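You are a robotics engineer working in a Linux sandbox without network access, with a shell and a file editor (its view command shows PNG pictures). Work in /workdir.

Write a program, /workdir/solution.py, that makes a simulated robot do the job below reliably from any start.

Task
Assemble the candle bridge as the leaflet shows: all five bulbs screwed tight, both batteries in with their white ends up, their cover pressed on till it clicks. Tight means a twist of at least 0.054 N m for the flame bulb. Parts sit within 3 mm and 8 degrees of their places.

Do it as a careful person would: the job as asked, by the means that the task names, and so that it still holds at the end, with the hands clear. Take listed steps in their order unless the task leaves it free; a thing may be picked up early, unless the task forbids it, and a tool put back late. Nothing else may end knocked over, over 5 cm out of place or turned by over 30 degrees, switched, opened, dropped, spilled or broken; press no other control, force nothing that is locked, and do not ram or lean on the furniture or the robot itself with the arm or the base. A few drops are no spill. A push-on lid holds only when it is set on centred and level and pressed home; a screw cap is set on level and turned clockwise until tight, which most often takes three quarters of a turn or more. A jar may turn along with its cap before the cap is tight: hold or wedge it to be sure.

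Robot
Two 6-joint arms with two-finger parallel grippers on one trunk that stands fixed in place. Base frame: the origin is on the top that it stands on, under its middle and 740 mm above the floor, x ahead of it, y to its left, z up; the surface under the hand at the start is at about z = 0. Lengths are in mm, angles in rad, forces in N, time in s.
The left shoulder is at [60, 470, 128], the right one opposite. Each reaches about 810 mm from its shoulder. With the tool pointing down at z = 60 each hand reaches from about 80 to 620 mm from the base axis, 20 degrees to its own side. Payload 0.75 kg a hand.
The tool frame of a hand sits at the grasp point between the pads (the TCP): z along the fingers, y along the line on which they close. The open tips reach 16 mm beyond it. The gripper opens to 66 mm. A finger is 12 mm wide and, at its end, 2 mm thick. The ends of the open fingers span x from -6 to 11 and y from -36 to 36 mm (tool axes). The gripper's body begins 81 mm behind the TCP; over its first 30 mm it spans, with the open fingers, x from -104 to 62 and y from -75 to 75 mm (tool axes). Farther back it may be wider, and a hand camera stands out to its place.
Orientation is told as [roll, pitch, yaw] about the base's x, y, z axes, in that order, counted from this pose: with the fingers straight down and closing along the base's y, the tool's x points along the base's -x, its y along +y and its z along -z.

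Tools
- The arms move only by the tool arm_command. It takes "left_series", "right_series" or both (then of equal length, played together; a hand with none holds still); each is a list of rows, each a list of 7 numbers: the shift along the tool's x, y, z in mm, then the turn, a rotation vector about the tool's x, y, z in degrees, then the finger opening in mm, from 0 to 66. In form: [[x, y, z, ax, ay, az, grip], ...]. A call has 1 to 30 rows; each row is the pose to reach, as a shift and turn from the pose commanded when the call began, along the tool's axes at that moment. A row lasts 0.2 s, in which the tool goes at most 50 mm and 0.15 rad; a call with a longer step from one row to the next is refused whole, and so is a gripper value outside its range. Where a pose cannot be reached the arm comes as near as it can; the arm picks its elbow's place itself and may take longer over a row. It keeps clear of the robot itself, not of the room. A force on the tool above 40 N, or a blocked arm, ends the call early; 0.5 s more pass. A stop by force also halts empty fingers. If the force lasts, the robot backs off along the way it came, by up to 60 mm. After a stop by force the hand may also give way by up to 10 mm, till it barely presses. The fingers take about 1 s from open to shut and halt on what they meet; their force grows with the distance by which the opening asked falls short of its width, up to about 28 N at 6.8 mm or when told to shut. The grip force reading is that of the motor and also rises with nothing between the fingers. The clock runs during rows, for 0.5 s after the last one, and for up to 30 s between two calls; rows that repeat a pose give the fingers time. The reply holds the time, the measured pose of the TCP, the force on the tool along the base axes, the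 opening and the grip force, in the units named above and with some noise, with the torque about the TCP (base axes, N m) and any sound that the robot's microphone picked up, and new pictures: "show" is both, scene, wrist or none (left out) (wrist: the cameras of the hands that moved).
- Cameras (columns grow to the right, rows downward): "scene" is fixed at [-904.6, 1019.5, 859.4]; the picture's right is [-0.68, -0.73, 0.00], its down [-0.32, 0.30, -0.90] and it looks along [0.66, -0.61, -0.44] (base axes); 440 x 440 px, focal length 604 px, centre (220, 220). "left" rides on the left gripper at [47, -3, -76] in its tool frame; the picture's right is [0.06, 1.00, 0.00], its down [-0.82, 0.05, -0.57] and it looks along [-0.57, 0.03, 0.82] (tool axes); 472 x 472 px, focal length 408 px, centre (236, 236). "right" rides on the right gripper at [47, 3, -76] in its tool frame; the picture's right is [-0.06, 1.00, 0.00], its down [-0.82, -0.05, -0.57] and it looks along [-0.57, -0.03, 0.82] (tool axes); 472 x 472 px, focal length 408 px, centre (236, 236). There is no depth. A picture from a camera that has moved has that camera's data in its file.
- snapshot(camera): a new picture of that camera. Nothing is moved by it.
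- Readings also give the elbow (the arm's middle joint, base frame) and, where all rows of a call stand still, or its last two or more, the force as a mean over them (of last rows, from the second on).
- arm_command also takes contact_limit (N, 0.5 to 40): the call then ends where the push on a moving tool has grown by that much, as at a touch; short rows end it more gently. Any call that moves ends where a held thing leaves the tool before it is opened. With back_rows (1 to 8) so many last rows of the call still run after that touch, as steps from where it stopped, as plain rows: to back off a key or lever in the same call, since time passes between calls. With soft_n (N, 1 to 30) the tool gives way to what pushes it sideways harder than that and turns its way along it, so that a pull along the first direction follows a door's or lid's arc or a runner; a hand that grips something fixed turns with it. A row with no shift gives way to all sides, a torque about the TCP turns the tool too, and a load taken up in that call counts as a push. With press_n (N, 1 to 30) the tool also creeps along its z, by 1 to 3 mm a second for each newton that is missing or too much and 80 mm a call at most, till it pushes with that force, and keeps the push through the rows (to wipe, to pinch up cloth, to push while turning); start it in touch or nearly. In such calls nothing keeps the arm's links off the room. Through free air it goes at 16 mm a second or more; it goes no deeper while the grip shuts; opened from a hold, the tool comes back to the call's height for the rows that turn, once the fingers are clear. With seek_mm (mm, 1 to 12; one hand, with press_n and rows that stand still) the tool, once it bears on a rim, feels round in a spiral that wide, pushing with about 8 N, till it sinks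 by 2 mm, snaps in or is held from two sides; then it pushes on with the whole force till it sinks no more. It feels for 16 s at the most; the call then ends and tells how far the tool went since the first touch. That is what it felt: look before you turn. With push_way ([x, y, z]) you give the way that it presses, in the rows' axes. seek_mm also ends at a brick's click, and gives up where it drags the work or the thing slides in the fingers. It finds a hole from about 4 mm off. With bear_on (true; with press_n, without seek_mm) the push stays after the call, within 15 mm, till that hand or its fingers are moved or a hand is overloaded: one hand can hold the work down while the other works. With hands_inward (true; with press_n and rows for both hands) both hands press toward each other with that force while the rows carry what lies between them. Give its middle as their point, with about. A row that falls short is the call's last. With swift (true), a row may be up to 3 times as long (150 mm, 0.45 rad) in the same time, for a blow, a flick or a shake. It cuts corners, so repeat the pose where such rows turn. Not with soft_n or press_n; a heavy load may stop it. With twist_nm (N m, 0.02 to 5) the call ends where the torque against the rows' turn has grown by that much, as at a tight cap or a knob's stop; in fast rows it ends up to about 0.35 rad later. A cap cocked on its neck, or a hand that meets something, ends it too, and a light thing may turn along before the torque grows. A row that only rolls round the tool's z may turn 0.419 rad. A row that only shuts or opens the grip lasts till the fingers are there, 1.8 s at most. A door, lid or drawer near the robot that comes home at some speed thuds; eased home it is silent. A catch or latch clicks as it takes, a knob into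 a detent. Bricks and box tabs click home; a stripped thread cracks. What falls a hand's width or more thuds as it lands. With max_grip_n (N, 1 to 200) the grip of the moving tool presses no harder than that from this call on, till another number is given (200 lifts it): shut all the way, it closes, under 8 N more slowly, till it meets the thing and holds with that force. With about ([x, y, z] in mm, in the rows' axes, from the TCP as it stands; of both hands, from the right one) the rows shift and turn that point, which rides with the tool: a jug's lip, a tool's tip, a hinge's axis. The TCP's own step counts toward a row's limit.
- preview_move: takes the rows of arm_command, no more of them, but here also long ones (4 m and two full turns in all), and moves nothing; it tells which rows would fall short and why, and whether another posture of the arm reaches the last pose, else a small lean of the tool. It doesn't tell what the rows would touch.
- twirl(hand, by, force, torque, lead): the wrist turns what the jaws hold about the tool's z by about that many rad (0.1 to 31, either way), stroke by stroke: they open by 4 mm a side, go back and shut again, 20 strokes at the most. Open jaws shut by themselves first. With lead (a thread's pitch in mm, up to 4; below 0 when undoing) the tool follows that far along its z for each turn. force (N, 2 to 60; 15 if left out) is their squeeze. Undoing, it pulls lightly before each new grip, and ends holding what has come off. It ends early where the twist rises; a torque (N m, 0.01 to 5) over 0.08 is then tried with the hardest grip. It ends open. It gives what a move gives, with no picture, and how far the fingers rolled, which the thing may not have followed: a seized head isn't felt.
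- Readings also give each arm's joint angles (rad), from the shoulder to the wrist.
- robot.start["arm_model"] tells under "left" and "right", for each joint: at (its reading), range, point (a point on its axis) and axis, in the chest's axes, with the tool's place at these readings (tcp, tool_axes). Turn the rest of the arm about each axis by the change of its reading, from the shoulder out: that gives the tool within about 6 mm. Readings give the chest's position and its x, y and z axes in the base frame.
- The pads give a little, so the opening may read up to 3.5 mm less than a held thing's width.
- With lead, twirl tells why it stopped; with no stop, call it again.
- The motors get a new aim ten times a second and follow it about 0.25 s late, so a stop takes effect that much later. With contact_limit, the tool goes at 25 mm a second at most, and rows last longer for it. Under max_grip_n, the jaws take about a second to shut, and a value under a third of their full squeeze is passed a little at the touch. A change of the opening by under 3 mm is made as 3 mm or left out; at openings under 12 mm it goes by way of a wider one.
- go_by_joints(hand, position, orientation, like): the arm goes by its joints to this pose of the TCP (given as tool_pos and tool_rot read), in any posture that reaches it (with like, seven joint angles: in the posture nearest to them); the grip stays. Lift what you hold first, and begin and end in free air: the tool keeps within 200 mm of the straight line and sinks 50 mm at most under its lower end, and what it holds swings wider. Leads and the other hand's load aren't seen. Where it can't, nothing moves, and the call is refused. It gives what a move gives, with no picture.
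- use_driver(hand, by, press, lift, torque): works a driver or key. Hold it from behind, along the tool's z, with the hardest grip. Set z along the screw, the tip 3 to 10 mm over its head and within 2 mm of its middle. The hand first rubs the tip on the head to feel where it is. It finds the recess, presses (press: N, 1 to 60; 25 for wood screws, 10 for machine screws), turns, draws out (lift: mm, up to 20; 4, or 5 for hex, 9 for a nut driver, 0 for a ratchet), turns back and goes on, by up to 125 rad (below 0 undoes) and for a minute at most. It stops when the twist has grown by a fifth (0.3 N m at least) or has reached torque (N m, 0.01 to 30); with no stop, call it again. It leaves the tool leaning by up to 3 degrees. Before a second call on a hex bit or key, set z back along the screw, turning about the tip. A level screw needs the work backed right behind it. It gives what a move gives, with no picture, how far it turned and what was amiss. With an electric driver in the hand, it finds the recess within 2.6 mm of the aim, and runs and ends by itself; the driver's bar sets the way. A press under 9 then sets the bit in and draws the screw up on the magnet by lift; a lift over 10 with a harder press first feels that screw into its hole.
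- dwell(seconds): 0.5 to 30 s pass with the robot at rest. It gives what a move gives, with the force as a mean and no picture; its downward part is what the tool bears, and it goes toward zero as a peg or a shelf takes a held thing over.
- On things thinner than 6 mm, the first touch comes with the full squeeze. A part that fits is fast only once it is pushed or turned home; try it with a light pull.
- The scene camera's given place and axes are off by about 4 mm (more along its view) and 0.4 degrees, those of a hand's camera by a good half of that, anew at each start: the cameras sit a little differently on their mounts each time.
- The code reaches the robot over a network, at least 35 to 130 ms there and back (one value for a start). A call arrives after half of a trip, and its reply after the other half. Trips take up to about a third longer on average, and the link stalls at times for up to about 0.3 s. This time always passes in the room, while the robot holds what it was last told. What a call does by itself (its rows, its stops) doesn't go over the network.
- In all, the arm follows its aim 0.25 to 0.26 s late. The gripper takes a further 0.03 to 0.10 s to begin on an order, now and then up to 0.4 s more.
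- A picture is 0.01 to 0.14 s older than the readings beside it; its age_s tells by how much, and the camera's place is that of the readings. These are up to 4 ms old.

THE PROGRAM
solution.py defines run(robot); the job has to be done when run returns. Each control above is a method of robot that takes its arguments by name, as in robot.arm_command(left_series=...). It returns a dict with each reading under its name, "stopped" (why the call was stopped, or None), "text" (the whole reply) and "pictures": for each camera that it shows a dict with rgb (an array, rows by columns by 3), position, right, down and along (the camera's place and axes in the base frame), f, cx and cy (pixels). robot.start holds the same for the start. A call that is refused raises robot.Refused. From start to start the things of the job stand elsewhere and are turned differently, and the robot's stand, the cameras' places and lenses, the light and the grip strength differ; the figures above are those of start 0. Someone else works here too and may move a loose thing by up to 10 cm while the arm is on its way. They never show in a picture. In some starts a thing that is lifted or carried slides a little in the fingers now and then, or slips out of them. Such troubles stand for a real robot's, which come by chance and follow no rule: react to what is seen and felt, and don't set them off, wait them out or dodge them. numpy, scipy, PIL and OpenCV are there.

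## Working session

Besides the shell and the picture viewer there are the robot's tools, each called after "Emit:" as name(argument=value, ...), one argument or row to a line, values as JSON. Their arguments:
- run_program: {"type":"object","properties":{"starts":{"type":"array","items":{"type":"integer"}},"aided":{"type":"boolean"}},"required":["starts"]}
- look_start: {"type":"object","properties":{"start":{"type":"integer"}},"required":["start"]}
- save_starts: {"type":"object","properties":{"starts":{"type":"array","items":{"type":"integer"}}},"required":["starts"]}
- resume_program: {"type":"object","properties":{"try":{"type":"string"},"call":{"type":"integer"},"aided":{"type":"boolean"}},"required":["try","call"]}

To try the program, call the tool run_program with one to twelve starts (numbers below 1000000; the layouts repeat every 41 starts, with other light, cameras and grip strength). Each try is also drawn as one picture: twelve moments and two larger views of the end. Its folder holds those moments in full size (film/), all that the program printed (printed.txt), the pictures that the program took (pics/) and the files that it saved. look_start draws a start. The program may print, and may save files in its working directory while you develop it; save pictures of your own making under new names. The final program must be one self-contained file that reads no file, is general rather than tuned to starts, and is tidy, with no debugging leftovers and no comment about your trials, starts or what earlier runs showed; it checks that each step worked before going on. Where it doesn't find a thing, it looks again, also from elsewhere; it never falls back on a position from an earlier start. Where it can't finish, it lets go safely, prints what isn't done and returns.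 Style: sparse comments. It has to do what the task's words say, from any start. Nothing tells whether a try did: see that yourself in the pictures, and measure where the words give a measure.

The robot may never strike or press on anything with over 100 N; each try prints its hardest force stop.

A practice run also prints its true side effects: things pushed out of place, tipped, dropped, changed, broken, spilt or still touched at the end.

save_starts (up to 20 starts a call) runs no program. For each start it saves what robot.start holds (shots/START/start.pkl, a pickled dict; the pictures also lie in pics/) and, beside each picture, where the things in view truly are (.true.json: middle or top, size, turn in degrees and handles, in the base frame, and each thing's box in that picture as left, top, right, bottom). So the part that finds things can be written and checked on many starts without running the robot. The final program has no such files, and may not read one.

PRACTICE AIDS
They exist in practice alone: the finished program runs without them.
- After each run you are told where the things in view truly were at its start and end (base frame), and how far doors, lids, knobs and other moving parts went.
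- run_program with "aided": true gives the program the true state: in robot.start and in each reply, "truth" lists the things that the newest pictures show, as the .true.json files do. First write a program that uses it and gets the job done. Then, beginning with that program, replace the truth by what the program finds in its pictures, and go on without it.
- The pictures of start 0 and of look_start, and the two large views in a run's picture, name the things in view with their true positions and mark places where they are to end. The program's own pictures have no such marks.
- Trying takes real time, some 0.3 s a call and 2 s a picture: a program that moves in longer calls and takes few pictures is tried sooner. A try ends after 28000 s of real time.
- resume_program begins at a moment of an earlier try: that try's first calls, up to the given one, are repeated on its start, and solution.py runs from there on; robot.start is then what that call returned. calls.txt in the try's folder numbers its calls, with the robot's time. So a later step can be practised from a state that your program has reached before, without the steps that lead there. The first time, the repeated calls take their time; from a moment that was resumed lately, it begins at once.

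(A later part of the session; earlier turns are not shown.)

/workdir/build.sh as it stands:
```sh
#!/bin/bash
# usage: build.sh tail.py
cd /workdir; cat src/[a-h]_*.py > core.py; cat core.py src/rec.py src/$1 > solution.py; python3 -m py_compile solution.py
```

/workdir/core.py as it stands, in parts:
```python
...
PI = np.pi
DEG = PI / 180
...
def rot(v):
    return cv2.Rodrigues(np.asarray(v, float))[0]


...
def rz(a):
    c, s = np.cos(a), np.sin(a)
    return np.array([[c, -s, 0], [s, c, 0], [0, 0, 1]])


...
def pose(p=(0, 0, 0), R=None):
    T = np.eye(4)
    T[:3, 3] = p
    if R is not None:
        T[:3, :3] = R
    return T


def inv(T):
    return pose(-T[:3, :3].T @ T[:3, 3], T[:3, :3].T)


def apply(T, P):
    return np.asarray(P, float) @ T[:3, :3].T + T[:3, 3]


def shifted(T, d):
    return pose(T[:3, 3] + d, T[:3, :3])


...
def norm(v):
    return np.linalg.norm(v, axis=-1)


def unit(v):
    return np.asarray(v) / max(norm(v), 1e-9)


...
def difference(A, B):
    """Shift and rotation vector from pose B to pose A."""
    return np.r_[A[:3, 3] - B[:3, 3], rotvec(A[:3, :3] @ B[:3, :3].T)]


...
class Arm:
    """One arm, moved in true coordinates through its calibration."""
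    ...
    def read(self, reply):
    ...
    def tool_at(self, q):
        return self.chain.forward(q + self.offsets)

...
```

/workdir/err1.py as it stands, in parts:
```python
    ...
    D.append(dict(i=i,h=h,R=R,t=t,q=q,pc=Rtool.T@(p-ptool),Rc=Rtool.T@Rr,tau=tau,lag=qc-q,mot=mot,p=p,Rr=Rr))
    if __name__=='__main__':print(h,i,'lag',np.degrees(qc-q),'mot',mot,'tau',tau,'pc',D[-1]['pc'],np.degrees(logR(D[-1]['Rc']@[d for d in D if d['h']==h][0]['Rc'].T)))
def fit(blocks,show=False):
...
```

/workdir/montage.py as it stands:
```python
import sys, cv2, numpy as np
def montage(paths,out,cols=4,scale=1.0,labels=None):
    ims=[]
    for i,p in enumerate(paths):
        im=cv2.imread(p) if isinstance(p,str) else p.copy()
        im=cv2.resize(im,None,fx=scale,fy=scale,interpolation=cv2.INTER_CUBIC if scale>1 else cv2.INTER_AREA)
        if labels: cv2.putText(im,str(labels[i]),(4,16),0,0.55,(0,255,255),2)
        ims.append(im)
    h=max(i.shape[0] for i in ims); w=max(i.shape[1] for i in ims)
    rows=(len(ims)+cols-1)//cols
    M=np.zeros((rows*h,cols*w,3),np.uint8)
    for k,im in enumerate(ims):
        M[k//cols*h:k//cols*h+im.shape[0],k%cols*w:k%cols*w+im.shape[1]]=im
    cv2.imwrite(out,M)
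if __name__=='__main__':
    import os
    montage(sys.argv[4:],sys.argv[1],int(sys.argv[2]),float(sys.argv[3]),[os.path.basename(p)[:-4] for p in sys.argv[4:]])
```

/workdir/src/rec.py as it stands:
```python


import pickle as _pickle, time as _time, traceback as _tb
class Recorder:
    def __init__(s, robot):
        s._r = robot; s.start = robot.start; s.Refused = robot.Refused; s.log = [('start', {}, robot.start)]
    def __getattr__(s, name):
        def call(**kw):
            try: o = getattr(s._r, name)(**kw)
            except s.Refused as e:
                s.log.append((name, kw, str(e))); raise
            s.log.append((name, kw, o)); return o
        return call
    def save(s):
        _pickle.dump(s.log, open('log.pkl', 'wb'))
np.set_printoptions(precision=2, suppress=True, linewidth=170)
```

```bash
cd /workdir && cat > ld.py <<'E'
import pickle,glob,numpy as np,cv2
from montage import montage
np.set_printoptions(precision=2,suppress=True,linewidth=170)
def load(d): return pickle.load(open(d+'/log.pkl','rb'))
def shots(L):
    out=[]
    for i,(n,kw,o) in enumerate(L):
        if isinstance(o,dict):
            for h in('left','right'):
                if h in o.get('pictures',{}): out.append((i,h,o))
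    return out
RUNS=['runs/010_start1']+sorted(glob.glob('runs/011_*'))
E
python3 -c "
from ld import *
L=load('runs/011_start14'); S=shots(L)
print(len(S)); print(S[12][2]['truth']); print({k:v for k,v in S[12][2]['pictures']['left'].items() if k!='rgb'})
montage([o['pictures'][h]['rgb'][:,:,::-1] for i,h,o in S[2:]],'v/a.png',6,.62)
"
```

```text
26
[{'name': 'candle bridge', 'centre': [302.0, 24.0, 64.0], 'size': [280.0, 120.0, 128.0], 'yaw': -19.0, 'tilt': 0, 'foot_top_z': [0.0, 128.0]}, {'name': 'candle collar', 'centre': [228.0, 291.0, 15.0], 'size': [39.0, 39.0, 13.0], 'yaw': 127.0, 'tilt': 0, 'foot_top_z': [8.0, 21.0]}, {'name': 'candle sleeve', 'centre': [304.0, 406.0, 32.0], 'size': [22.0, 22.0, 48.0], 'yaw': 59.0, 'tilt': 0, 'foot_top_z': [8.0, 56.0]}, {'name': 'candle collar', 'centre': [103.0, 262.0, 7.0], 'size': [39.0, 39.0, 13.0], 'yaw': -97.0, 'tilt': 0, 'foot_top_z': [0.0, 13.0]}, {'name': 'candle sleeve', 'centre': [300.0, 334.0, 32.0], 'size': [22.0, 22.0, 48.0], 'yaw': -168.0, 'tilt': 0, 'foot_top_z': [8.0, 56.0]}, {'name': 'candle collar', 'centre': [188.0, 443.0, 15.0], 'size': [39.0, 39.0, 13.0], 'yaw': -38.0, 'tilt': 0, 'foot_top_z': [8.0, 21.0]}, {'name': 'candle sleeve', 'centre': [441.0, 276.0, 32.0], 'size': [22.0, 22.0, 48.0], 'yaw': 1.0, 'tilt': 0, 'foot_top_z': [8.0, 56.0]}, {'name': 'candle collar', 'centre': [320.0, 265.0, 15.0], 'size': [39.0, 39.0, 13.0], 'yaw': -90.0, 'tilt': 0, 'foot_top_z': [8.0, 21.0]}, {'name': 'candle sleeve', 'centre': [513.0, 415.0, 11.0], 'size': [22.0, 22.0, 48.0], 'yaw': -88.0, 'tilt': 90, 'foot_top_z': [-4.0, 26.0]}, {'name': 'candle collar', 'centre': [321.0, 466.0, 15.0], 'size': [39.0, 39.0, 13.0], 'yaw': 104.0, 'tilt': 0, 'foot_top_z': [8.0, 21.0]}, {'name': 'candle sleeve', 'centre': [349.0, 322.0, 32.0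], 'size': [22.0, 22.0, 48.0], 'yaw': 157.0, 'tilt': 0, 'foot_top_z': [8.0, 56.0]}, {'name': 'battery', 'centre': [323.0, -349.0, 33.0], 'size': [14.0, 14.0, 50.0], 'yaw': -48.0, 'tilt': 0, 'foot_top_z': [8.0, 59.0]}, {'name': 'battery', 'centre': [434.0, -98.0, 7.0], 'size': [14.0, 14.0, 50.0], 'yaw': -180.0, 'tilt': 90, 'foot_top_z': [-3.0, 17.0]}, {'name': 'flame bulb', 'centre': [194.0, -157.0, 34.0], 'size': [19.0, 19.0, 51.0], 'yaw': 23.0, 'tilt': 0, 'foot_top_z': [8.0, 59.0]}, {'name': 'flame bulb', 'centre': [241.0, -140.0, 34.0], 'size': [19.0, 19.0, 51.0], 'yaw': 90.0, 'tilt': 0, 'foot_top_z': [8.0, 59.0]}, {'name': 'flame bulb', 'centre': [450.0, -252.0, 34.0], 'size': [19.0, 19.0, 51.0], 'yaw': 120.0, 'tilt': 0, 'foot_top_z': [8.0, 59.0]}]
{'position': array([204.4, 298.8, 319.4]), 'right': array([0.72, 0.69, 0.01]), 'down': array([ 0.64, -0.67,  0.37]), 'along': array([ 0.26, -0.26, -0.93]), 'f': 408.3, 'cx': 236.0, 'cy': 236.0, 'age_s': 0.028}
```

View /workdir/v/a.png

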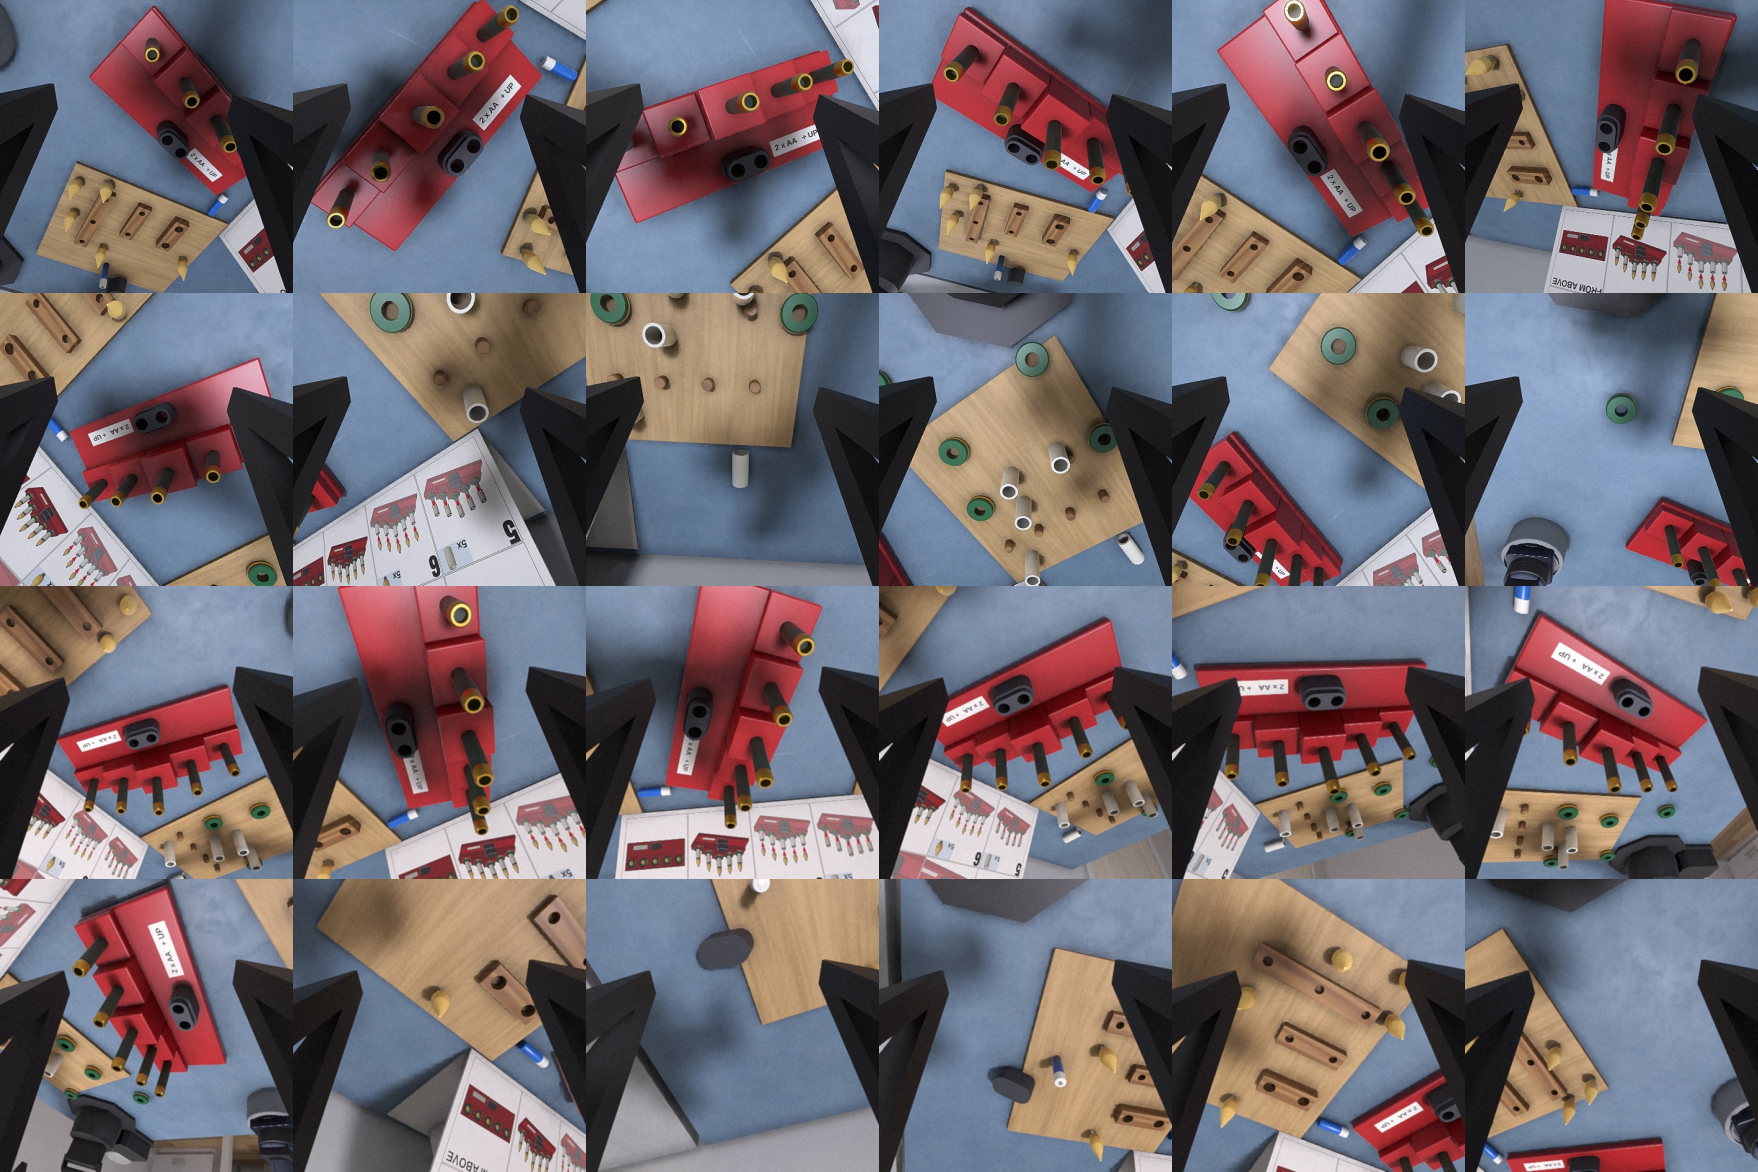

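```bash
cd /workdir && python3 -c "
from ld import *
L=load('runs/009_start0')
ims=[o['pictures'][o['hand']]['rgb'][:,:,::-1] for o in L[1:] if o.get('tag')=='look' and o['hand'] in o['pictures']]
print(len(ims))
montage([i[40:330,90:380] for i in ims],'v/a.png',6,1.0,list(range(len(ims))))
"
```

```text
17
```

View /workdir/v/a.png

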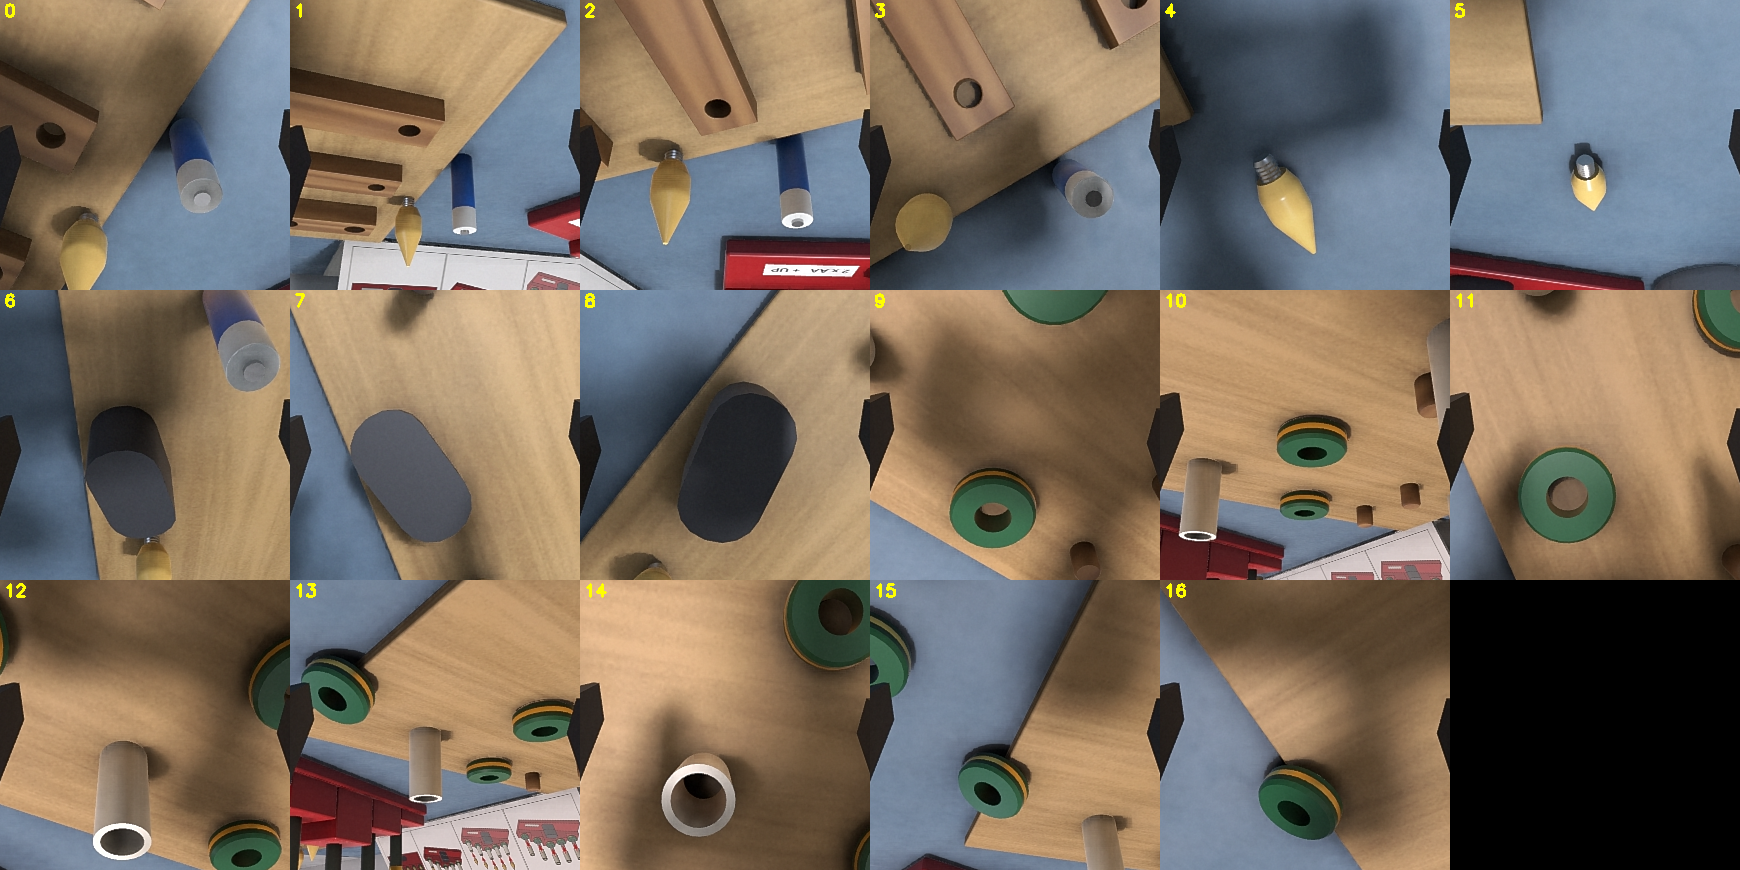

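```bash
cd /workdir && python3 - <<'E'
import json,glob,pickle,numpy as np
for s in range(0,41,1):
    T={}
    for f in glob.glob(f'shots/{s}/*.true.json')+glob.glob(f'shots/{s}/pics/*.true.json'):
        d=json.load(open(f))
        d=d if isinstance(d,list) else d.get('things',d)
        for t in d:
            if 'leaf' in t['name'] or 'board' in t['name'] or 'tray' in t['name']: T[t['name']+str(t.get('centre'))]=t
    if s<12 or s in(14,26): print(s,[(t['name'],t.get('centre'),t.get('size'),t.get('yaw')) for t in T.values()])
E
ls shots/0 shots/0/pics; python3 -c "
from ld import *
L=load('runs/007_start0')
S=[(o['hand'],o) for o in L[1:] if o.get('hand') in o['pictures']]
print([(h,o.get('tag'),o[h+'_grip_width']) for h,o in S])
montage([o['pictures'][h]['rgb'][:,:,::-1]**1 for h,o in S[:6]],'v/a.png',3,1)
im=cv2.imread('v/a.png'); cv2.imwrite('v/a.png',(255*(im/255)**.55).astype(np.uint8))
"
```

```text
0 []
1 []
2 []
3 []
4 []
5 []
6 []
7 []
8 []
9 []
10 []
11 []
14 []
26 []
shots/0:
pics
start.pkl

shots/0/pics:
000_left.json
000_left.png
000_left.true.json
000_right.json
000_right.png
000_right.true.json
000_scene.json
000_scene.png
000_scene.true.json
[('left', '', 65.9), ('left', '', 50.0), ('left', '', 36.0), ('left', '', 22.0), ('left', '', 12.0), ('left', '', 0.0), ('right', '', 65.9), ('right', '', 50.0), ('right', '', 36.0), ('right', '', 22.0), ('right', '', 12.0), ('right', '', 0.0), ('right', '', 65.9), ('right', '', 65.9), ('right', '', 51.8), ('right', '', 51.8), ('right', '', 51.8), ('right', '', 51.8), ('right', '', 65.8)]
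```

View /workdir/v/a.png

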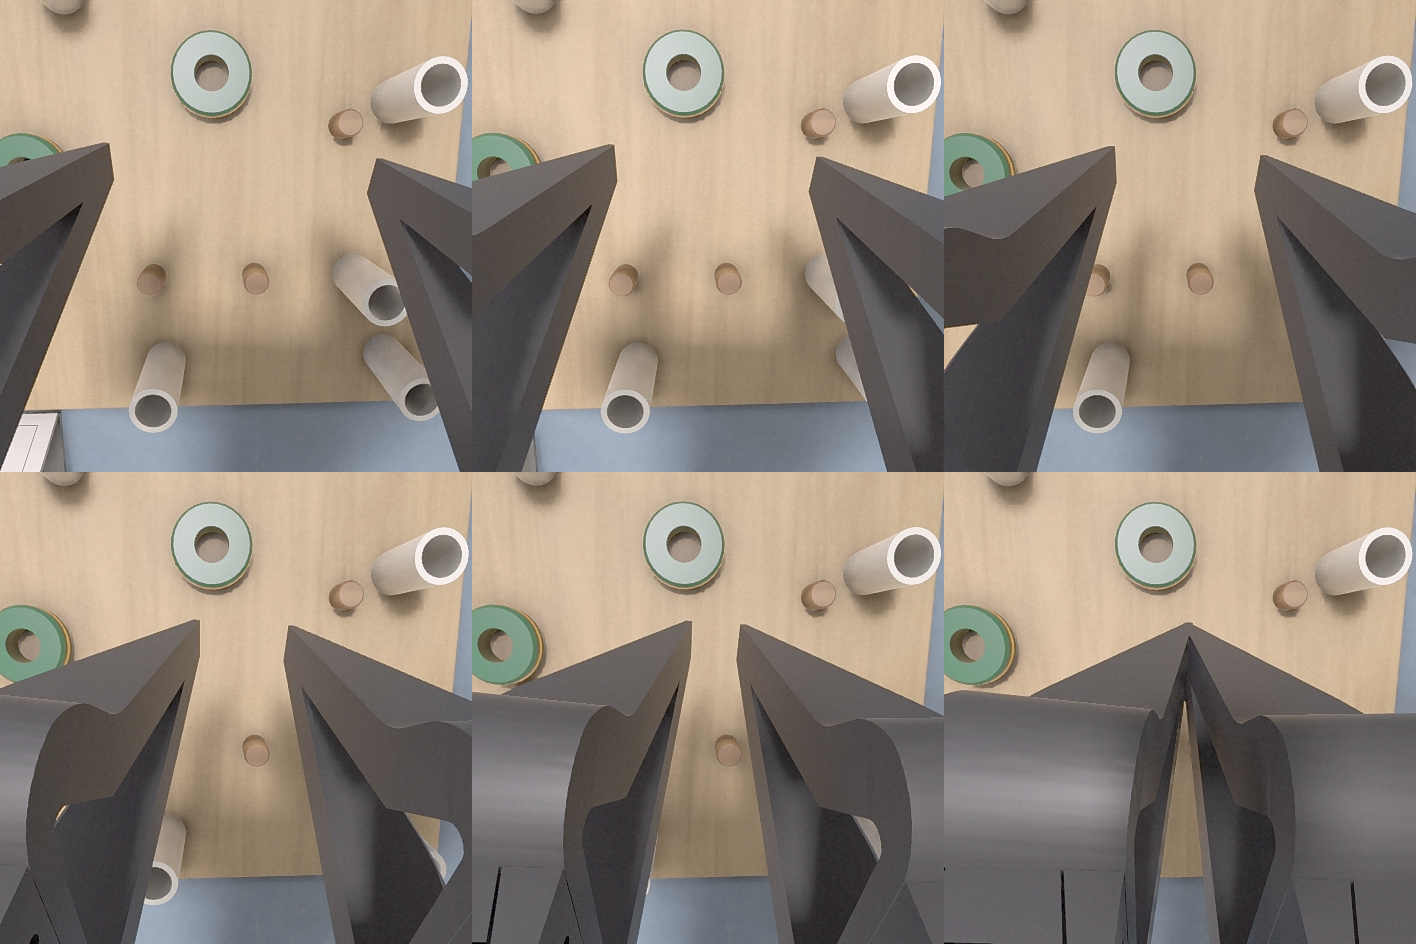

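```bash
cd /workdir && cat > t.py <<'E'
from ld import *
ims=[];lab=[]
for d in RUNS[:6]:
    S=shots(load(d))
    for h in('left','right'):
        P=np.vstack([cv2.GaussianBlur(o['pictures'][h]['rgb'].astype(np.float32),(0,0),1)[::2,::2].reshape(-1,3) for i,hh,o in S if hh==h])
        l=np.log(P+6); u=l[:,0]-l[:,1]; v=l[:,2]-l[:,1]
        ok=P.max(1)>45
        x=np.clip((u[ok]+1.3)*130,0,399).astype(int); y=np.clip((1.3-v[ok])*130,0,399).astype(int)
        n=np.zeros((400,400)); np.add.at(n,(y,x),1); c=np.zeros((400,400,3)); np.add.at(c,(y,x),P[ok])
        c=c/np.maximum(c.max(2,keepdims=True),1)*255*np.clip(np.log1p(n)/6,0,1)[...,None]
        c=c[:,:,::-1].astype(np.uint8).copy(); cv2.circle(c,(169,169),2,(255,0,255),-1)
        ims.append(c); lab.append(d[9:]+h)
montage(ims,'v/a.png',4,1,lab)
E
python3 t.py
```

```text
(no output)
```

View /workdir/v/a.png

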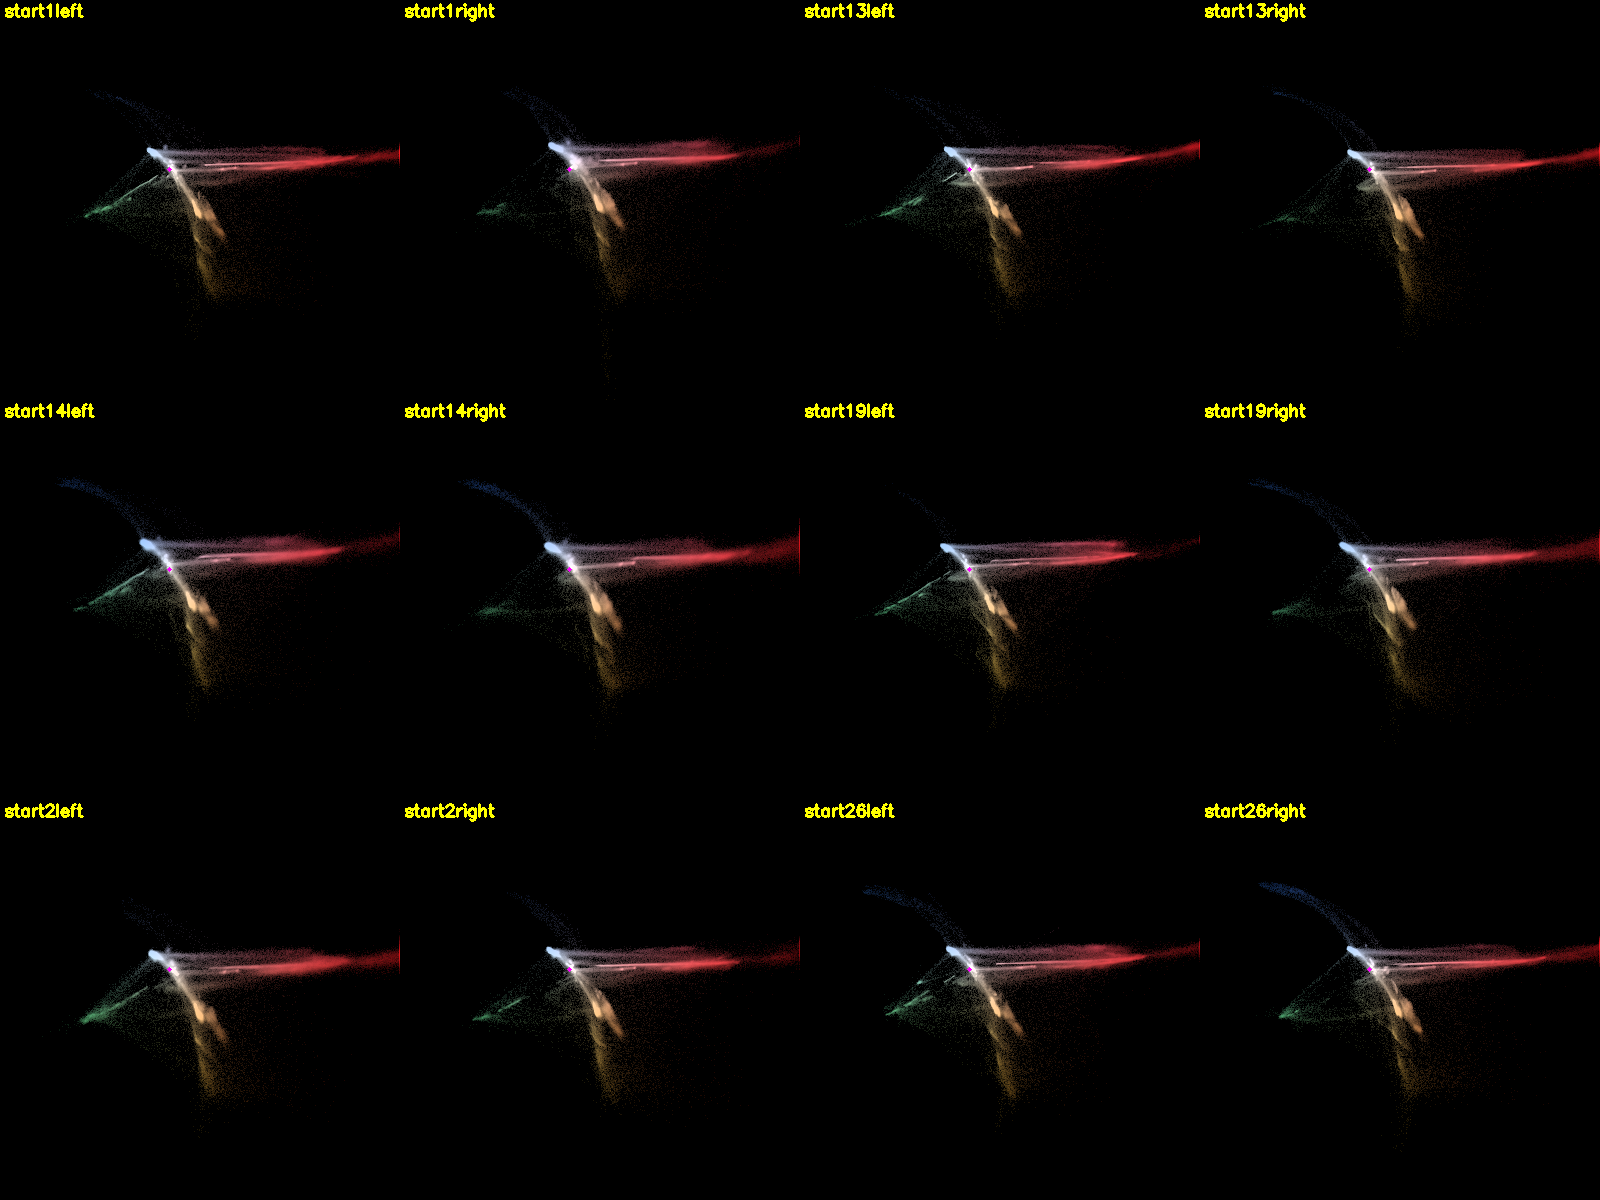

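```bash
cd /workdir && cat > src/b_shapes.py <<'E'
# ------------------------------------------------------------------ shapes
# A body is a list of convex solids (points, colour), in the order in which they are painted.

def ring(r, z, x=0., y=0., n=32):
    a = np.arange(n) * 2 * PI / n
    return np.c_[x + r * np.cos(a), y + r * np.sin(a), np.full(n, z)]


def lathe(profile, x=0., y=0.):
    return np.vstack([ring(r, z, x, y) for r, z in profile])


def box(xs, ys, zs):
    return np.array(list(itertools.product(xs, ys, zs)), float)


def block(xs, ys, zs, r=2.5):
    """A box with rounded edges."""
    corners = box(xs, ys, zs)
    out = np.sign(corners - corners.mean(0))
    ways = [unit(w) for w in itertools.product((0, 1), repeat=3) if any(w)]
    return np.vstack([corners + out * r * (w - 1) for w in ways])


def stadium(half, r, zs, y=0.):
    return np.vstack([ring(r, z, s * (half - r), y) for z in zs for s in (-1, 1)])


def moved(T, body):
    return [(apply(T, P), colour) for P, colour in body]


class Part:
    """A kind of loose part. Its frame is at its middle, with z along its axis."""

    def __init__(self, name, radius, length, solids, bore=0., mark=None):
        self.name, self.radius, self.length = name, radius, length
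        self.solids, self.bore, self.mark = solids, bore, mark

    def body(self, eye):
        body = sorted(self.solids, key=lambda s: -max(s[0][:, 2].min() - eye[2], eye[2] - s[0][:, 2].max()))
        if self.bore and abs(eye[2]) > self.length / 2:
            body.append((ring(self.bore, np.sign(eye[2]) * self.length / 2), 'hole'))
        return body


def make_parts(m):
    return (
    Part('battery', 7., 50.5, [(lathe([(m['br'], m['b0']), (m['br'], m['b1'])]), 'blue'), (lathe([(m['br2'], m['b1']), (m['br2'], m['b2'])]), 'white')], mark='blue'),
    Part('cover', 15., 28., [(stadium(m['vx'], m['vy'], (-m['vz'], m['vz'])), 'dark')], mark='dark'),
    Part('collar', 19.5, 13., [(lathe([(m['c1'], -m['cz']), (m['c2'], -m['cy']), (m['c2'], -m['cx'])]), 'green'),
                              (lathe([(m['c3'], -m['cx']), (m['c3'], m['cx'])]), 'orange'),
                              (lathe([(m['c2'], m['cx']), (m['c2'], m['cy']), (m['c1'], m['cz'])]), 'green')], m['cb'], 'green'),
    Part('sleeve', 11., 48., [(lathe([(m['sr'], -m['sz']), (m['sr'], m['sz'])]), 'white')], m['sb'], 'white'),
    Part('bulb', 9.5, 51., [(lathe([(m['f0'], m['fz0']), (m['f1'], m['fz0'] + 1.5), (m['f1'], m['fz1'])]), 'metal'),
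                           (lathe([(m['g0'], m['fz1']), (m['g1'], -12), (m['g2'], -8), (m['g3'], -4), (m['g4'], 0), (m['g5'], 5), (m['g6'], 12), (m['g7'], m['fz2'])]), 'yellow')], mark='yellow'))
PM = dict(br=7., b0=-25.2, b1=13., br2=7., b2=23.7, vx=27.5, vy=15., vz=14., c1=17.5, c2=19., c3=19.5, cz=6.5, cy=4.5, cx=1.5, cb=8.3, sr=11., sz=24., sb=8.3,
          f0=3.5, f1=4.6, fz0=-25.5, fz1=-15.5, g0=5.5, g1=7.8, g2=9.3, g3=9.5, g4=9, g5=7.8, g6=5.3, g7=.5, fz2=25.5)
BATTERY, COVER, COLLAR, SLEEVE, BULB = make_parts(PM)

POST_X, POST_Y, HOLDER_Y, WELL_X = 56. * np.arange(-2, 3), 30., -36., 13.5
STEP_TOP = 66. - 18 * abs(np.arange(-2, 3))
POST_TOP = STEP_TOP + 62
PLATE = [(block((-140, 140), (-60, 60), (2, 16)), 'red'), (box((40, 110), (-46, -26), [16.1]), 'white')]
HOLDER = [(stadium(27, 14.5, (16, 42), HOLDER_Y), 'dark'), (stadium(24.35, 11.65, (42, 50), HOLDER_Y), 'dark')]
WELLS = [(ring(7.5, 50, s * WELL_X, HOLDER_Y), 'hole') for s in (-1, 1)]
COLUMNS = [[(block((x - 27.8, x + 27.8), (4, 56), (16, low)), 'red'),
            (lathe([(7.7, low), (7.7, top - 11)], x, POST_Y), 'post'),
            (lathe([(7.8, top - 11), (7.8, top - 2.2), (6.5, top)], x, POST_Y), 'brass'),
            (ring(4.8, top, x, POST_Y), 'hole')] for x, low, top in zip(POST_X, STEP_TOP, POST_TOP)]


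def bridge_body(eye):
    columns = [s for k in np.argsort(-abs(POST_X - eye[0])) for s in COLUMNS[k]]
    holder = HOLDER + WELLS
    return PLATE + (columns + holder if eye[1] < 0 else holder + columns)


FM = dict(xa=-6., xb=6., z=16., t=2., xc=-18., xd=18., h=30., y0=0., y1=0.)
def fingers_body(width, m=FM):
    wedge = np.array([(m['xa'], m['y0'], m['z']), (m['xb'], m['y0'], m['z']), (m['xa'], m['t'], m['z']), (m['xb'], m['t'], m['z']),
                      (m['xc'], m['y1'], -46), (m['xd'], m['y1'], -46), (m['xc'], m['h'], -46), (m['xd'], m['h'], -46)])
    return [((wedge + [0, width / 2, 0]) * [1, s, 1], 'finger') for s in (-1, 1)]


E
cat > src/c_vision.py <<'E'
# ------------------------------------------------------------------ vision

#PALETTE
PALETTE = [
    ('table', (-.13, .14, 4.9), (.05, .05, .5), (0, 0, 0)),
    ('wood', (.22, -.33, 5.), (.05, .07, .5), (0, 0, 0)),
    ('rack', (.34, -.4, 4.6), (.05, .07, .5), (0, 0, 0)),
    ('red', (1.2, .08, 4.8), (.45, .08, .6), (0, 0, 0)),
    ('red', (.5, .06, 5.3), (.2, .05, .3), (0, 0, 0)),
    ('white', (.02, .0, 5.2), (.06, .06, .3), (0, 0, 0)),
    ('green', (-.5, -.28, 4.6), (.2, .1, .5), (0, 0, 0)),
    ('orange', (.45, -1., 4.8), (.15, .3, .5), (0, 0, 0)),
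    ('blue', (-.6, .6, 4.6), (.25, .15, .5), (0, 0, 0)),
    ('yellow', (.23, -.62, 5.), (.06, .14, .4), (0, 0, 0)),
    ('brass', (.35, -.8, 4.7), (.15, .25, .5), (0, 0, 0)),
    ('dark', (.0, .07, 4.), (.07, .07, .35), (0, 0, 0)),
    ('post', (.05, -.1, 3.8), (.2, .12, .35), (0, 0, 0)),
    ('metal', (.05, -.05, 4.5), (.15, .15, .5), (0, 0, 0)),
    ('finger', (.03, -.03, 3.5), (.1, .1, .35), (0, 0, 0)),
]
#END
COLOURS = sorted({row[0] for row in PALETTE})


class Picture:
    """A picture from a hand's camera, with the likelihood of each colour at each pixel."""

    def __init__(self, arm, data):
        self.arm, self.q, self.width = arm, arm.q.copy(), arm.width
        self.rgb = np.asarray(data['rgb'], np.float32)
        self.size, self.f = len(self.rgb), float(data['f'])
        self.centre = np.array([data['cx'], data['cy']], float) - .5
        logs = np.log(cv2.GaussianBlur(self.rgb, (0, 0), .9) + 6)
        self.tone = np.dstack([logs[..., 0] - logs[..., 1], logs[..., 2] - logs[..., 1], logs.max(2)])
        tone = self.tone.reshape(-1, 3)
        odds = {name: 0 for name in COLOURS}
        for name, mean, spread, skew in PALETTE:
            L = np.diag(spread) + np.array([[0, 0, 0], [skew[0], 0, 0], [skew[1], skew[2], 0]])
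            d = (tone - np.float32(mean)) @ np.linalg.inv(L).T.astype(np.float32)
            odds[name] += (1 + np.einsum('ij,ij->i', d, d) / 8) ** -5.5 / np.float32(np.prod(spread))
        best = np.max(list(odds.values()), axis=0)
        self.like = {name: (v / best).reshape(self.size, -1) for name, v in odds.items()}
        self.hidden = self.mask(moved(inv(arm.mount), fingers_body(self.width)), 6)

    @property
    def camera(self):
        return self.arm.tool_at(self.q) @ self.arm.mount

    def project(self, X):
        return X[..., :2] / X[..., 2:] * self.f + self.centre

    def ground(self, uv, z):
        """Where the rays through these pixels meet the level z."""
        camera = self.camera
        uv = (np.asarray(uv, float) - self.centre) / self.f
        rays = np.concatenate([uv, np.ones_like(uv[..., :1])], -1) @ camera[:3, :3].T
        return camera[:3, 3] + rays * (z - camera[2, 3]) / np.minimum(rays[..., 2:], -.05)

    def paint(self, solids):
        """Label map and outlines of solids that are given in the camera's frame."""
        labels = np.zeros((self.size, self.size), np.uint8)
        outlines = []
        for k, (X, _) in enumerate(solids, 1):
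            front = X[:, 2] > 12
            if not front.all():
                A, B = X[front][:, None], X[~front][None]
                X = np.vstack([X[front], (A + (B - A) * (A[..., 2:] - 12) / (A - B)[..., 2:]).reshape(-1, 3)])
            uv = self.project(X)
            if len(uv) < 3 or (uv.max(0) < 0).any() or (uv.min(0) > self.size).any():
                continue
            hull = cv2.convexHull(uv.astype(np.float32), returnPoints=False).ravel()
            cv2.fillConvexPoly(labels, np.int32(np.round(uv[hull] * 16)), k, 8, 4)
            outlines.append((k, uv[hull], X[hull]))
        return labels, outlines

    def mask(self, solids, margin=0):
        area = np.uint8(self.paint(solids)[0] > 0)
        return cv2.dilate(area, np.ones((2 * margin + 1,) * 2, np.uint8)) > 0

    def contour(self, solids, hidden, step):
        """Visible points of the solids' outlines: place in space, pixel, normal, own and neighbouring label."""
        labels, outlines = self.paint(solids)
        labels[hidden] = 255
        rows = [np.zeros((0, 9))]
        for k, uv, X in outlines:
            d, Y = np.roll(uv, -1, 0) - uv, np.roll(X, -1, 0)
            length = norm(d) + 1e-9
            ends = np.r_[0, np.cumsum(length)]
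            at = np.arange(step / 2, ends[-1], step)
            e = np.searchsorted(ends, at) - 1
            s = (at - ends[e]) / length[e]
            u = uv[e] + d[e] * s[:, None]
            seen = ((u > 5) & (u < self.size - 6)).all(1)
            e, s, u = e[seen], s[seen], u[seen]
            n = np.c_[d[e, 1], -d[e, 0]] / length[e, None]
            s = s / Y[e, 2] / (s / Y[e, 2] + (1 - s) / X[e, 2])
            inner, outer, beyond = (pick(labels, u + w * n) for w in (-1.5, 2, 4))
            seen = (inner == k) & (outer < k) & (beyond != 255)
            rows.append(np.c_[X[e] + (Y[e] - X[e]) * s[:, None], u, n, inner, outer][seen])
        rows = np.vstack(rows)
        names = np.array(['any'] + [colour for _, colour in solids])
        own, other = names[rows[:, 7].astype(int)], names[rows[:, 8].astype(int)]
        keep = own != other
        return rows[keep, :3], rows[keep, 3:5], rows[keep, 5:7], own[keep], other[keep]

    def edges(self, u, n, own, other, reach):
        """How far along each normal the fitting edge lies, and how clear it is."""
        ts = np.arange(-reach - 2, reach + 2.1, .5)
        grid = np.float32(u[:, None] + n[:, None] * ts[:, None])
        side = np.float32(n[:, None, ::-1] * [1.2, -1.2])
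        line = sum(sample(self.rgb, grid + w * side) for w in (-1, 0, 1)) / 3
        slope = norm(line[:, 2:] - line[:, :-2])[:, 3:-3]
        contrast = norm(line[:, 7:-1] - line[:, 1:-7]) / (norm(line[:, 4:-4]) + 60)
        inside, outside = np.full((2,) + slope.shape, .7, np.float32)
        for name in set(own) & set(COLOURS):
            like = sample(self.like[name], grid[own == name])
            inside[own == name], outside[own == name] = like[:, :-8], 1 - .8 * like[:, 8:]
        for name in set(other) & set(COLOURS):
            outside[other == name] = sample(self.like[name], grid[other == name])[:, 8:]
        ts = ts[4:-4]
        clear = np.minimum(contrast / .15, 1) * (.25 + .75 * inside) * (.25 + .75 * outside)
        peak = np.zeros(slope.shape, bool)
        peak[:, 1:-1] = (slope[:, 1:-1] >= slope[:, 2:]) & (slope[:, 1:-1] > slope[:, :-2])
        k = np.clip((peak * clear * np.sqrt(slope) * np.exp(-.5 * (ts / reach) ** 2)).argmax(1), 1, len(ts) - 2)
        i = np.arange(len(k))
        before, top, after = slope[i, k - 1], slope[i, k], slope[i, k + 1]
        shift = ts[k] + np.clip(.25 * (before - after) / np.minimum(before - 2 * top + after, -1e-3), -.5, .5)
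        return shift, clear[i, k] * peak[i, k]


def pick(image, uv):
    ij = np.clip(np.round(uv).astype(int), 0, len(image) - 1)
    return image[ij[..., 1], ij[..., 0]]


def sample(image, grid):
    return cv2.remap(image, grid[..., 0], grid[..., 1], cv2.INTER_LINEAR, borderMode=cv2.BORDER_REPLICATE)


def seen_from(camera, body, T):
    """The solids of a body at pose T, in the camera's frame."""
    local = inv(camera) @ T
    return moved(local, body(inv(local)[:3, 3]))


class Fit:
    """The pose at which a body's outlines lie on the edges of some pictures.

    A view is (picture, camera pose, hidden pixels). Spread says how far the pose may be from the prior.
    """

    def __init__(self, body, T, views, spread, reaches=(12, 9, 6, 4, 2.5, 2.5), prior=None, step=3.):
        prior = T if prior is None else prior
        stiffness = np.diag(1 / np.square(spread))
        for reach in reaches:
            marks = []
            for picture, camera, hidden in views:
                X, u, n, own, other = picture.contour(seen_from(camera, body, T), hidden, step)
                if len(u):
                    shift, clear = picture.edges(u, n, own, other, reach)
                    marks.append((picture, camera, apply(inv(T) @ camera, X), u + n * shift[:, None], n, clear))
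            self.pose, self.count, self.score, self.information = T, 0, 0., np.zeros((6, 6))
            if not marks:
                return
            clear = np.concatenate([mark[-1] for mark in marks])
            for _ in range(4):
                r, J = (np.concatenate(v) for v in zip(*[self.errors(T, *mark[:-1]) for mark in marks]))
                weight = clear / (1 + (r / (reach / 4)) ** 2) / max(reach / 4, 1) ** 2
                information = J.T @ (J * weight[:, None])
                d = -np.linalg.solve(information + stiffness, J.T @ (weight * r) + stiffness @ difference(T, prior))
                T = pose(T[:3, 3] + d[:3], rot(d[3:]) @ T[:3, :3])
        self.pose, self.count, self.information = T, len(r), information
        self.score = np.mean(np.minimum(clear / .3, 1) * np.exp(-.5 * (r / .9) ** 2))

    @staticmethod
    def errors(T, picture, camera, P, u, n):
        arms = P @ T[:3, :3].T
        X = apply(inv(camera), arms + T[:3, 3])
        g = np.c_[n, -(n * X[:, :2]).sum(1) / X[:, 2]] * picture.f / X[:, 2:] @ camera[:3, :3].T
        return ((picture.project(X) - u) * n).sum(1), np.c_[g, np.cross(arms, g)]


def view_of(picture):
    return picture, picture.camera, picture.hidden


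def match_bridge(picture, T, turns):
    """Coarse poses of the bridge, best first: for each turn its red outline is slid onto the red pixels."""
    camera, free = picture.camera, ~picture.hidden
    red = (picture.like['red'] > .5) & free
    count, blobs, stats, _ = cv2.connectedComponentsWithStats(cv2.morphologyEx(np.uint8(red), cv2.MORPH_CLOSE, np.ones((5, 5))))
    if count < 2 or stats[1:, 4].max() < 4000:
        return []
    red &= np.isin(blobs, 1 + np.flatnonzero(stats[1:, 4] > stats[1:, 4].max() / 4))
    middle = lambda area: picture.ground(np.argwhere(area[::3, ::3])[:, ::-1] * 3, 25).mean(0)
    goal, found = middle(red), []
    for turn in turns:
        guess = pose(goal * [1, 1, 0], rz(turn)) if T is None else pose(T[:3, 3], rz(turn) @ T[:3, :3])
        for _ in range(4):
            solids = seen_from(camera, bridge_body, guess)
            labels = picture.paint(solids)[0]
            names = np.array(['any'] + [colour for _, colour in solids])
            area = (names == 'red')[labels] & free
            if area.sum() < 500:
                break
            guess = shifted(guess, 1.2 * (goal - middle(area)))
        else:
            marks = sum(picture.like[name][(names == name)[labels] & free].sum() for name in ('white', 'dark', 'brass'))
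            found.append((((area & red).sum() + marks) / (area | red).sum(), guess))
    return [guess for _, guess in sorted(found, key=lambda item: -item[0])]


E
cat > cal0.py <<'E'
from ld import *
from core import *
import sys,time
class R:
    def __init__(s,o): s.start=o
def pics(d):
    L=load(d); arms={h:Arm(R(L[0][2]),h) for h in('left','right')}; out=[]
    for i,h,o in shots(L):
        arms[h].read(o); p=Picture(arms[h],o['pictures'][h]); p.i=i; p.h=h; out.append(p)
    return L,arms,out
def overlay(p,solids,s=1,hidden=None,im=None):
    if im is None: im=cv2.resize(p.rgb[:,:,::-1].astype(np.uint8),None,fx=s,fy=s,interpolation=cv2.INTER_CUBIC)
    X,u,n,own,other=p.contour(solids,p.hidden if hidden is None else hidden,3)
    if len(u):
      sh,cl=p.edges(u,n,own,other,2.5)
      for a,e,c in zip(u,sh,cl): cv2.circle(im,tuple(np.int32((a*s+(s-1)/2)*16)),14,(0,255,0) if abs(e)<.8 and c>.15 else (255,0,255),-1,16,4)
    return im
if __name__=='__main__':
  res={};ims=[]
  for d in RUNS:
    L,arms,P=pics(d); out=[]; t=time.time()
    for h in arms:
      V=[p for p in P if p.h==h and p.i>0][:7]
      for p in V:
        G=match_bridge(p,None,np.arange(24)*15*DEG)[:4]
        F=[Fit(bridge_body,g,[view_of(p)],[40,40,20,.1,.1,.3],(20,16,12,9,6,4,2.5,2.5),step=5) for g in G]
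        if not F: out.append('--'); continue
        f=max(F,key=lambda f:f.score); out.append('%d:%.2f'%(F.index(f),f.score)); res[d,p.i]=(inv(p.camera)@f.pose,f.score)
        if f.score<.5: ims.append(overlay(p,seen_from(p.camera,bridge_body,f.pose)))
    print(d,*out,round(time.time()-t))
  pickle.dump(res,open('cal0.pkl','wb'))
  if ims: montage(ims[:12],'v/a.png',4,.9)
E
./build.sh x_collect.py && python3 cal0.py
```

```text
runs/010_start1 1:0.92 1:0.92 0:0.92 1:0.92 0:0.91 1:0.90 1:0.88 1:0.85 0:0.92 3:0.88 0:0.89 0:0.93 1:0.88 1:0.86 13
runs/011_start13 1:0.91 1:0.88 1:0.89 1:0.90 1:0.94 0:0.91 0:0.93 1:0.86 0:0.89 0:0.87 1:0.87 0:0.86 0:0.86 0:0.80 15
runs/011_start14 1:0.91 0:0.91 2:0.89 2:0.90 0:0.87 0:0.88 2:0.88 1:0.89 0:0.85 0:0.88 0:0.89 0:0.86 2:0.85 0:0.86 15
runs/011_start19 2:0.89 0:0.89 0:0.89 0:0.91 0:0.46 2:0.88 0:0.88 0:0.90 1:0.90 0:0.88 0:0.89 0:0.92 0:0.94 0:0.93 13
runs/011_start2 0:0.91 0:0.91 0:0.88 1:0.94 1:0.90 0:0.92 0:0.93 0:0.88 1:0.91 0:0.90 3:0.90 0:0.87 0:0.89 0:0.87 16
runs/011_start26 0:0.91 0:0.89 2:0.87 0:0.93 0:0.89 0:0.46 1:0.91 0:0.92 0:0.89 0:0.90 1:0.90 0:0.94 0:0.90 0:0.91 15
runs/011_start3 1:0.81 0:0.86 1:0.85 0:0.84 1:0.82 1:0.81 0:0.85 1:0.92 2:0.89 0:0.91 0:0.91 1:0.93 1:0.89 0:0.90 11
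runs/011_start31 0:0.87 0:0.86 1:0.88 0:0.91 0:0.90 1:0.87 1:0.88 0:0.90 0:0.83 1:0.93 0:0.88 0:0.90 0:0.87 0:0.88 11
runs/011_start37 1:0.82 2:0.84 3:0.83 0:0.81 0:0.85 0:0.86 0:0.86 1:0.89 0:0.90 1:0.90 1:0.89 1:0.89 1:0.93 0:0.93 15
runs/011_start5 1:0.88 0:0.88 1:0.89 1:0.89 2:0.92 1:0.91 0:0.91 2:0.85 0:0.89 0:0.85 3:0.89 1:0.88 2:0.88 2:0.85 12
runs/011_start8 0:0.87 0:0.86 1:0.89 0:0.44 1:0.88 0:0.85 0:0.89 1:0.85 0:0.81 0:0.84 1:0.86 0:0.87 1:0.85 0:0.87 13
```

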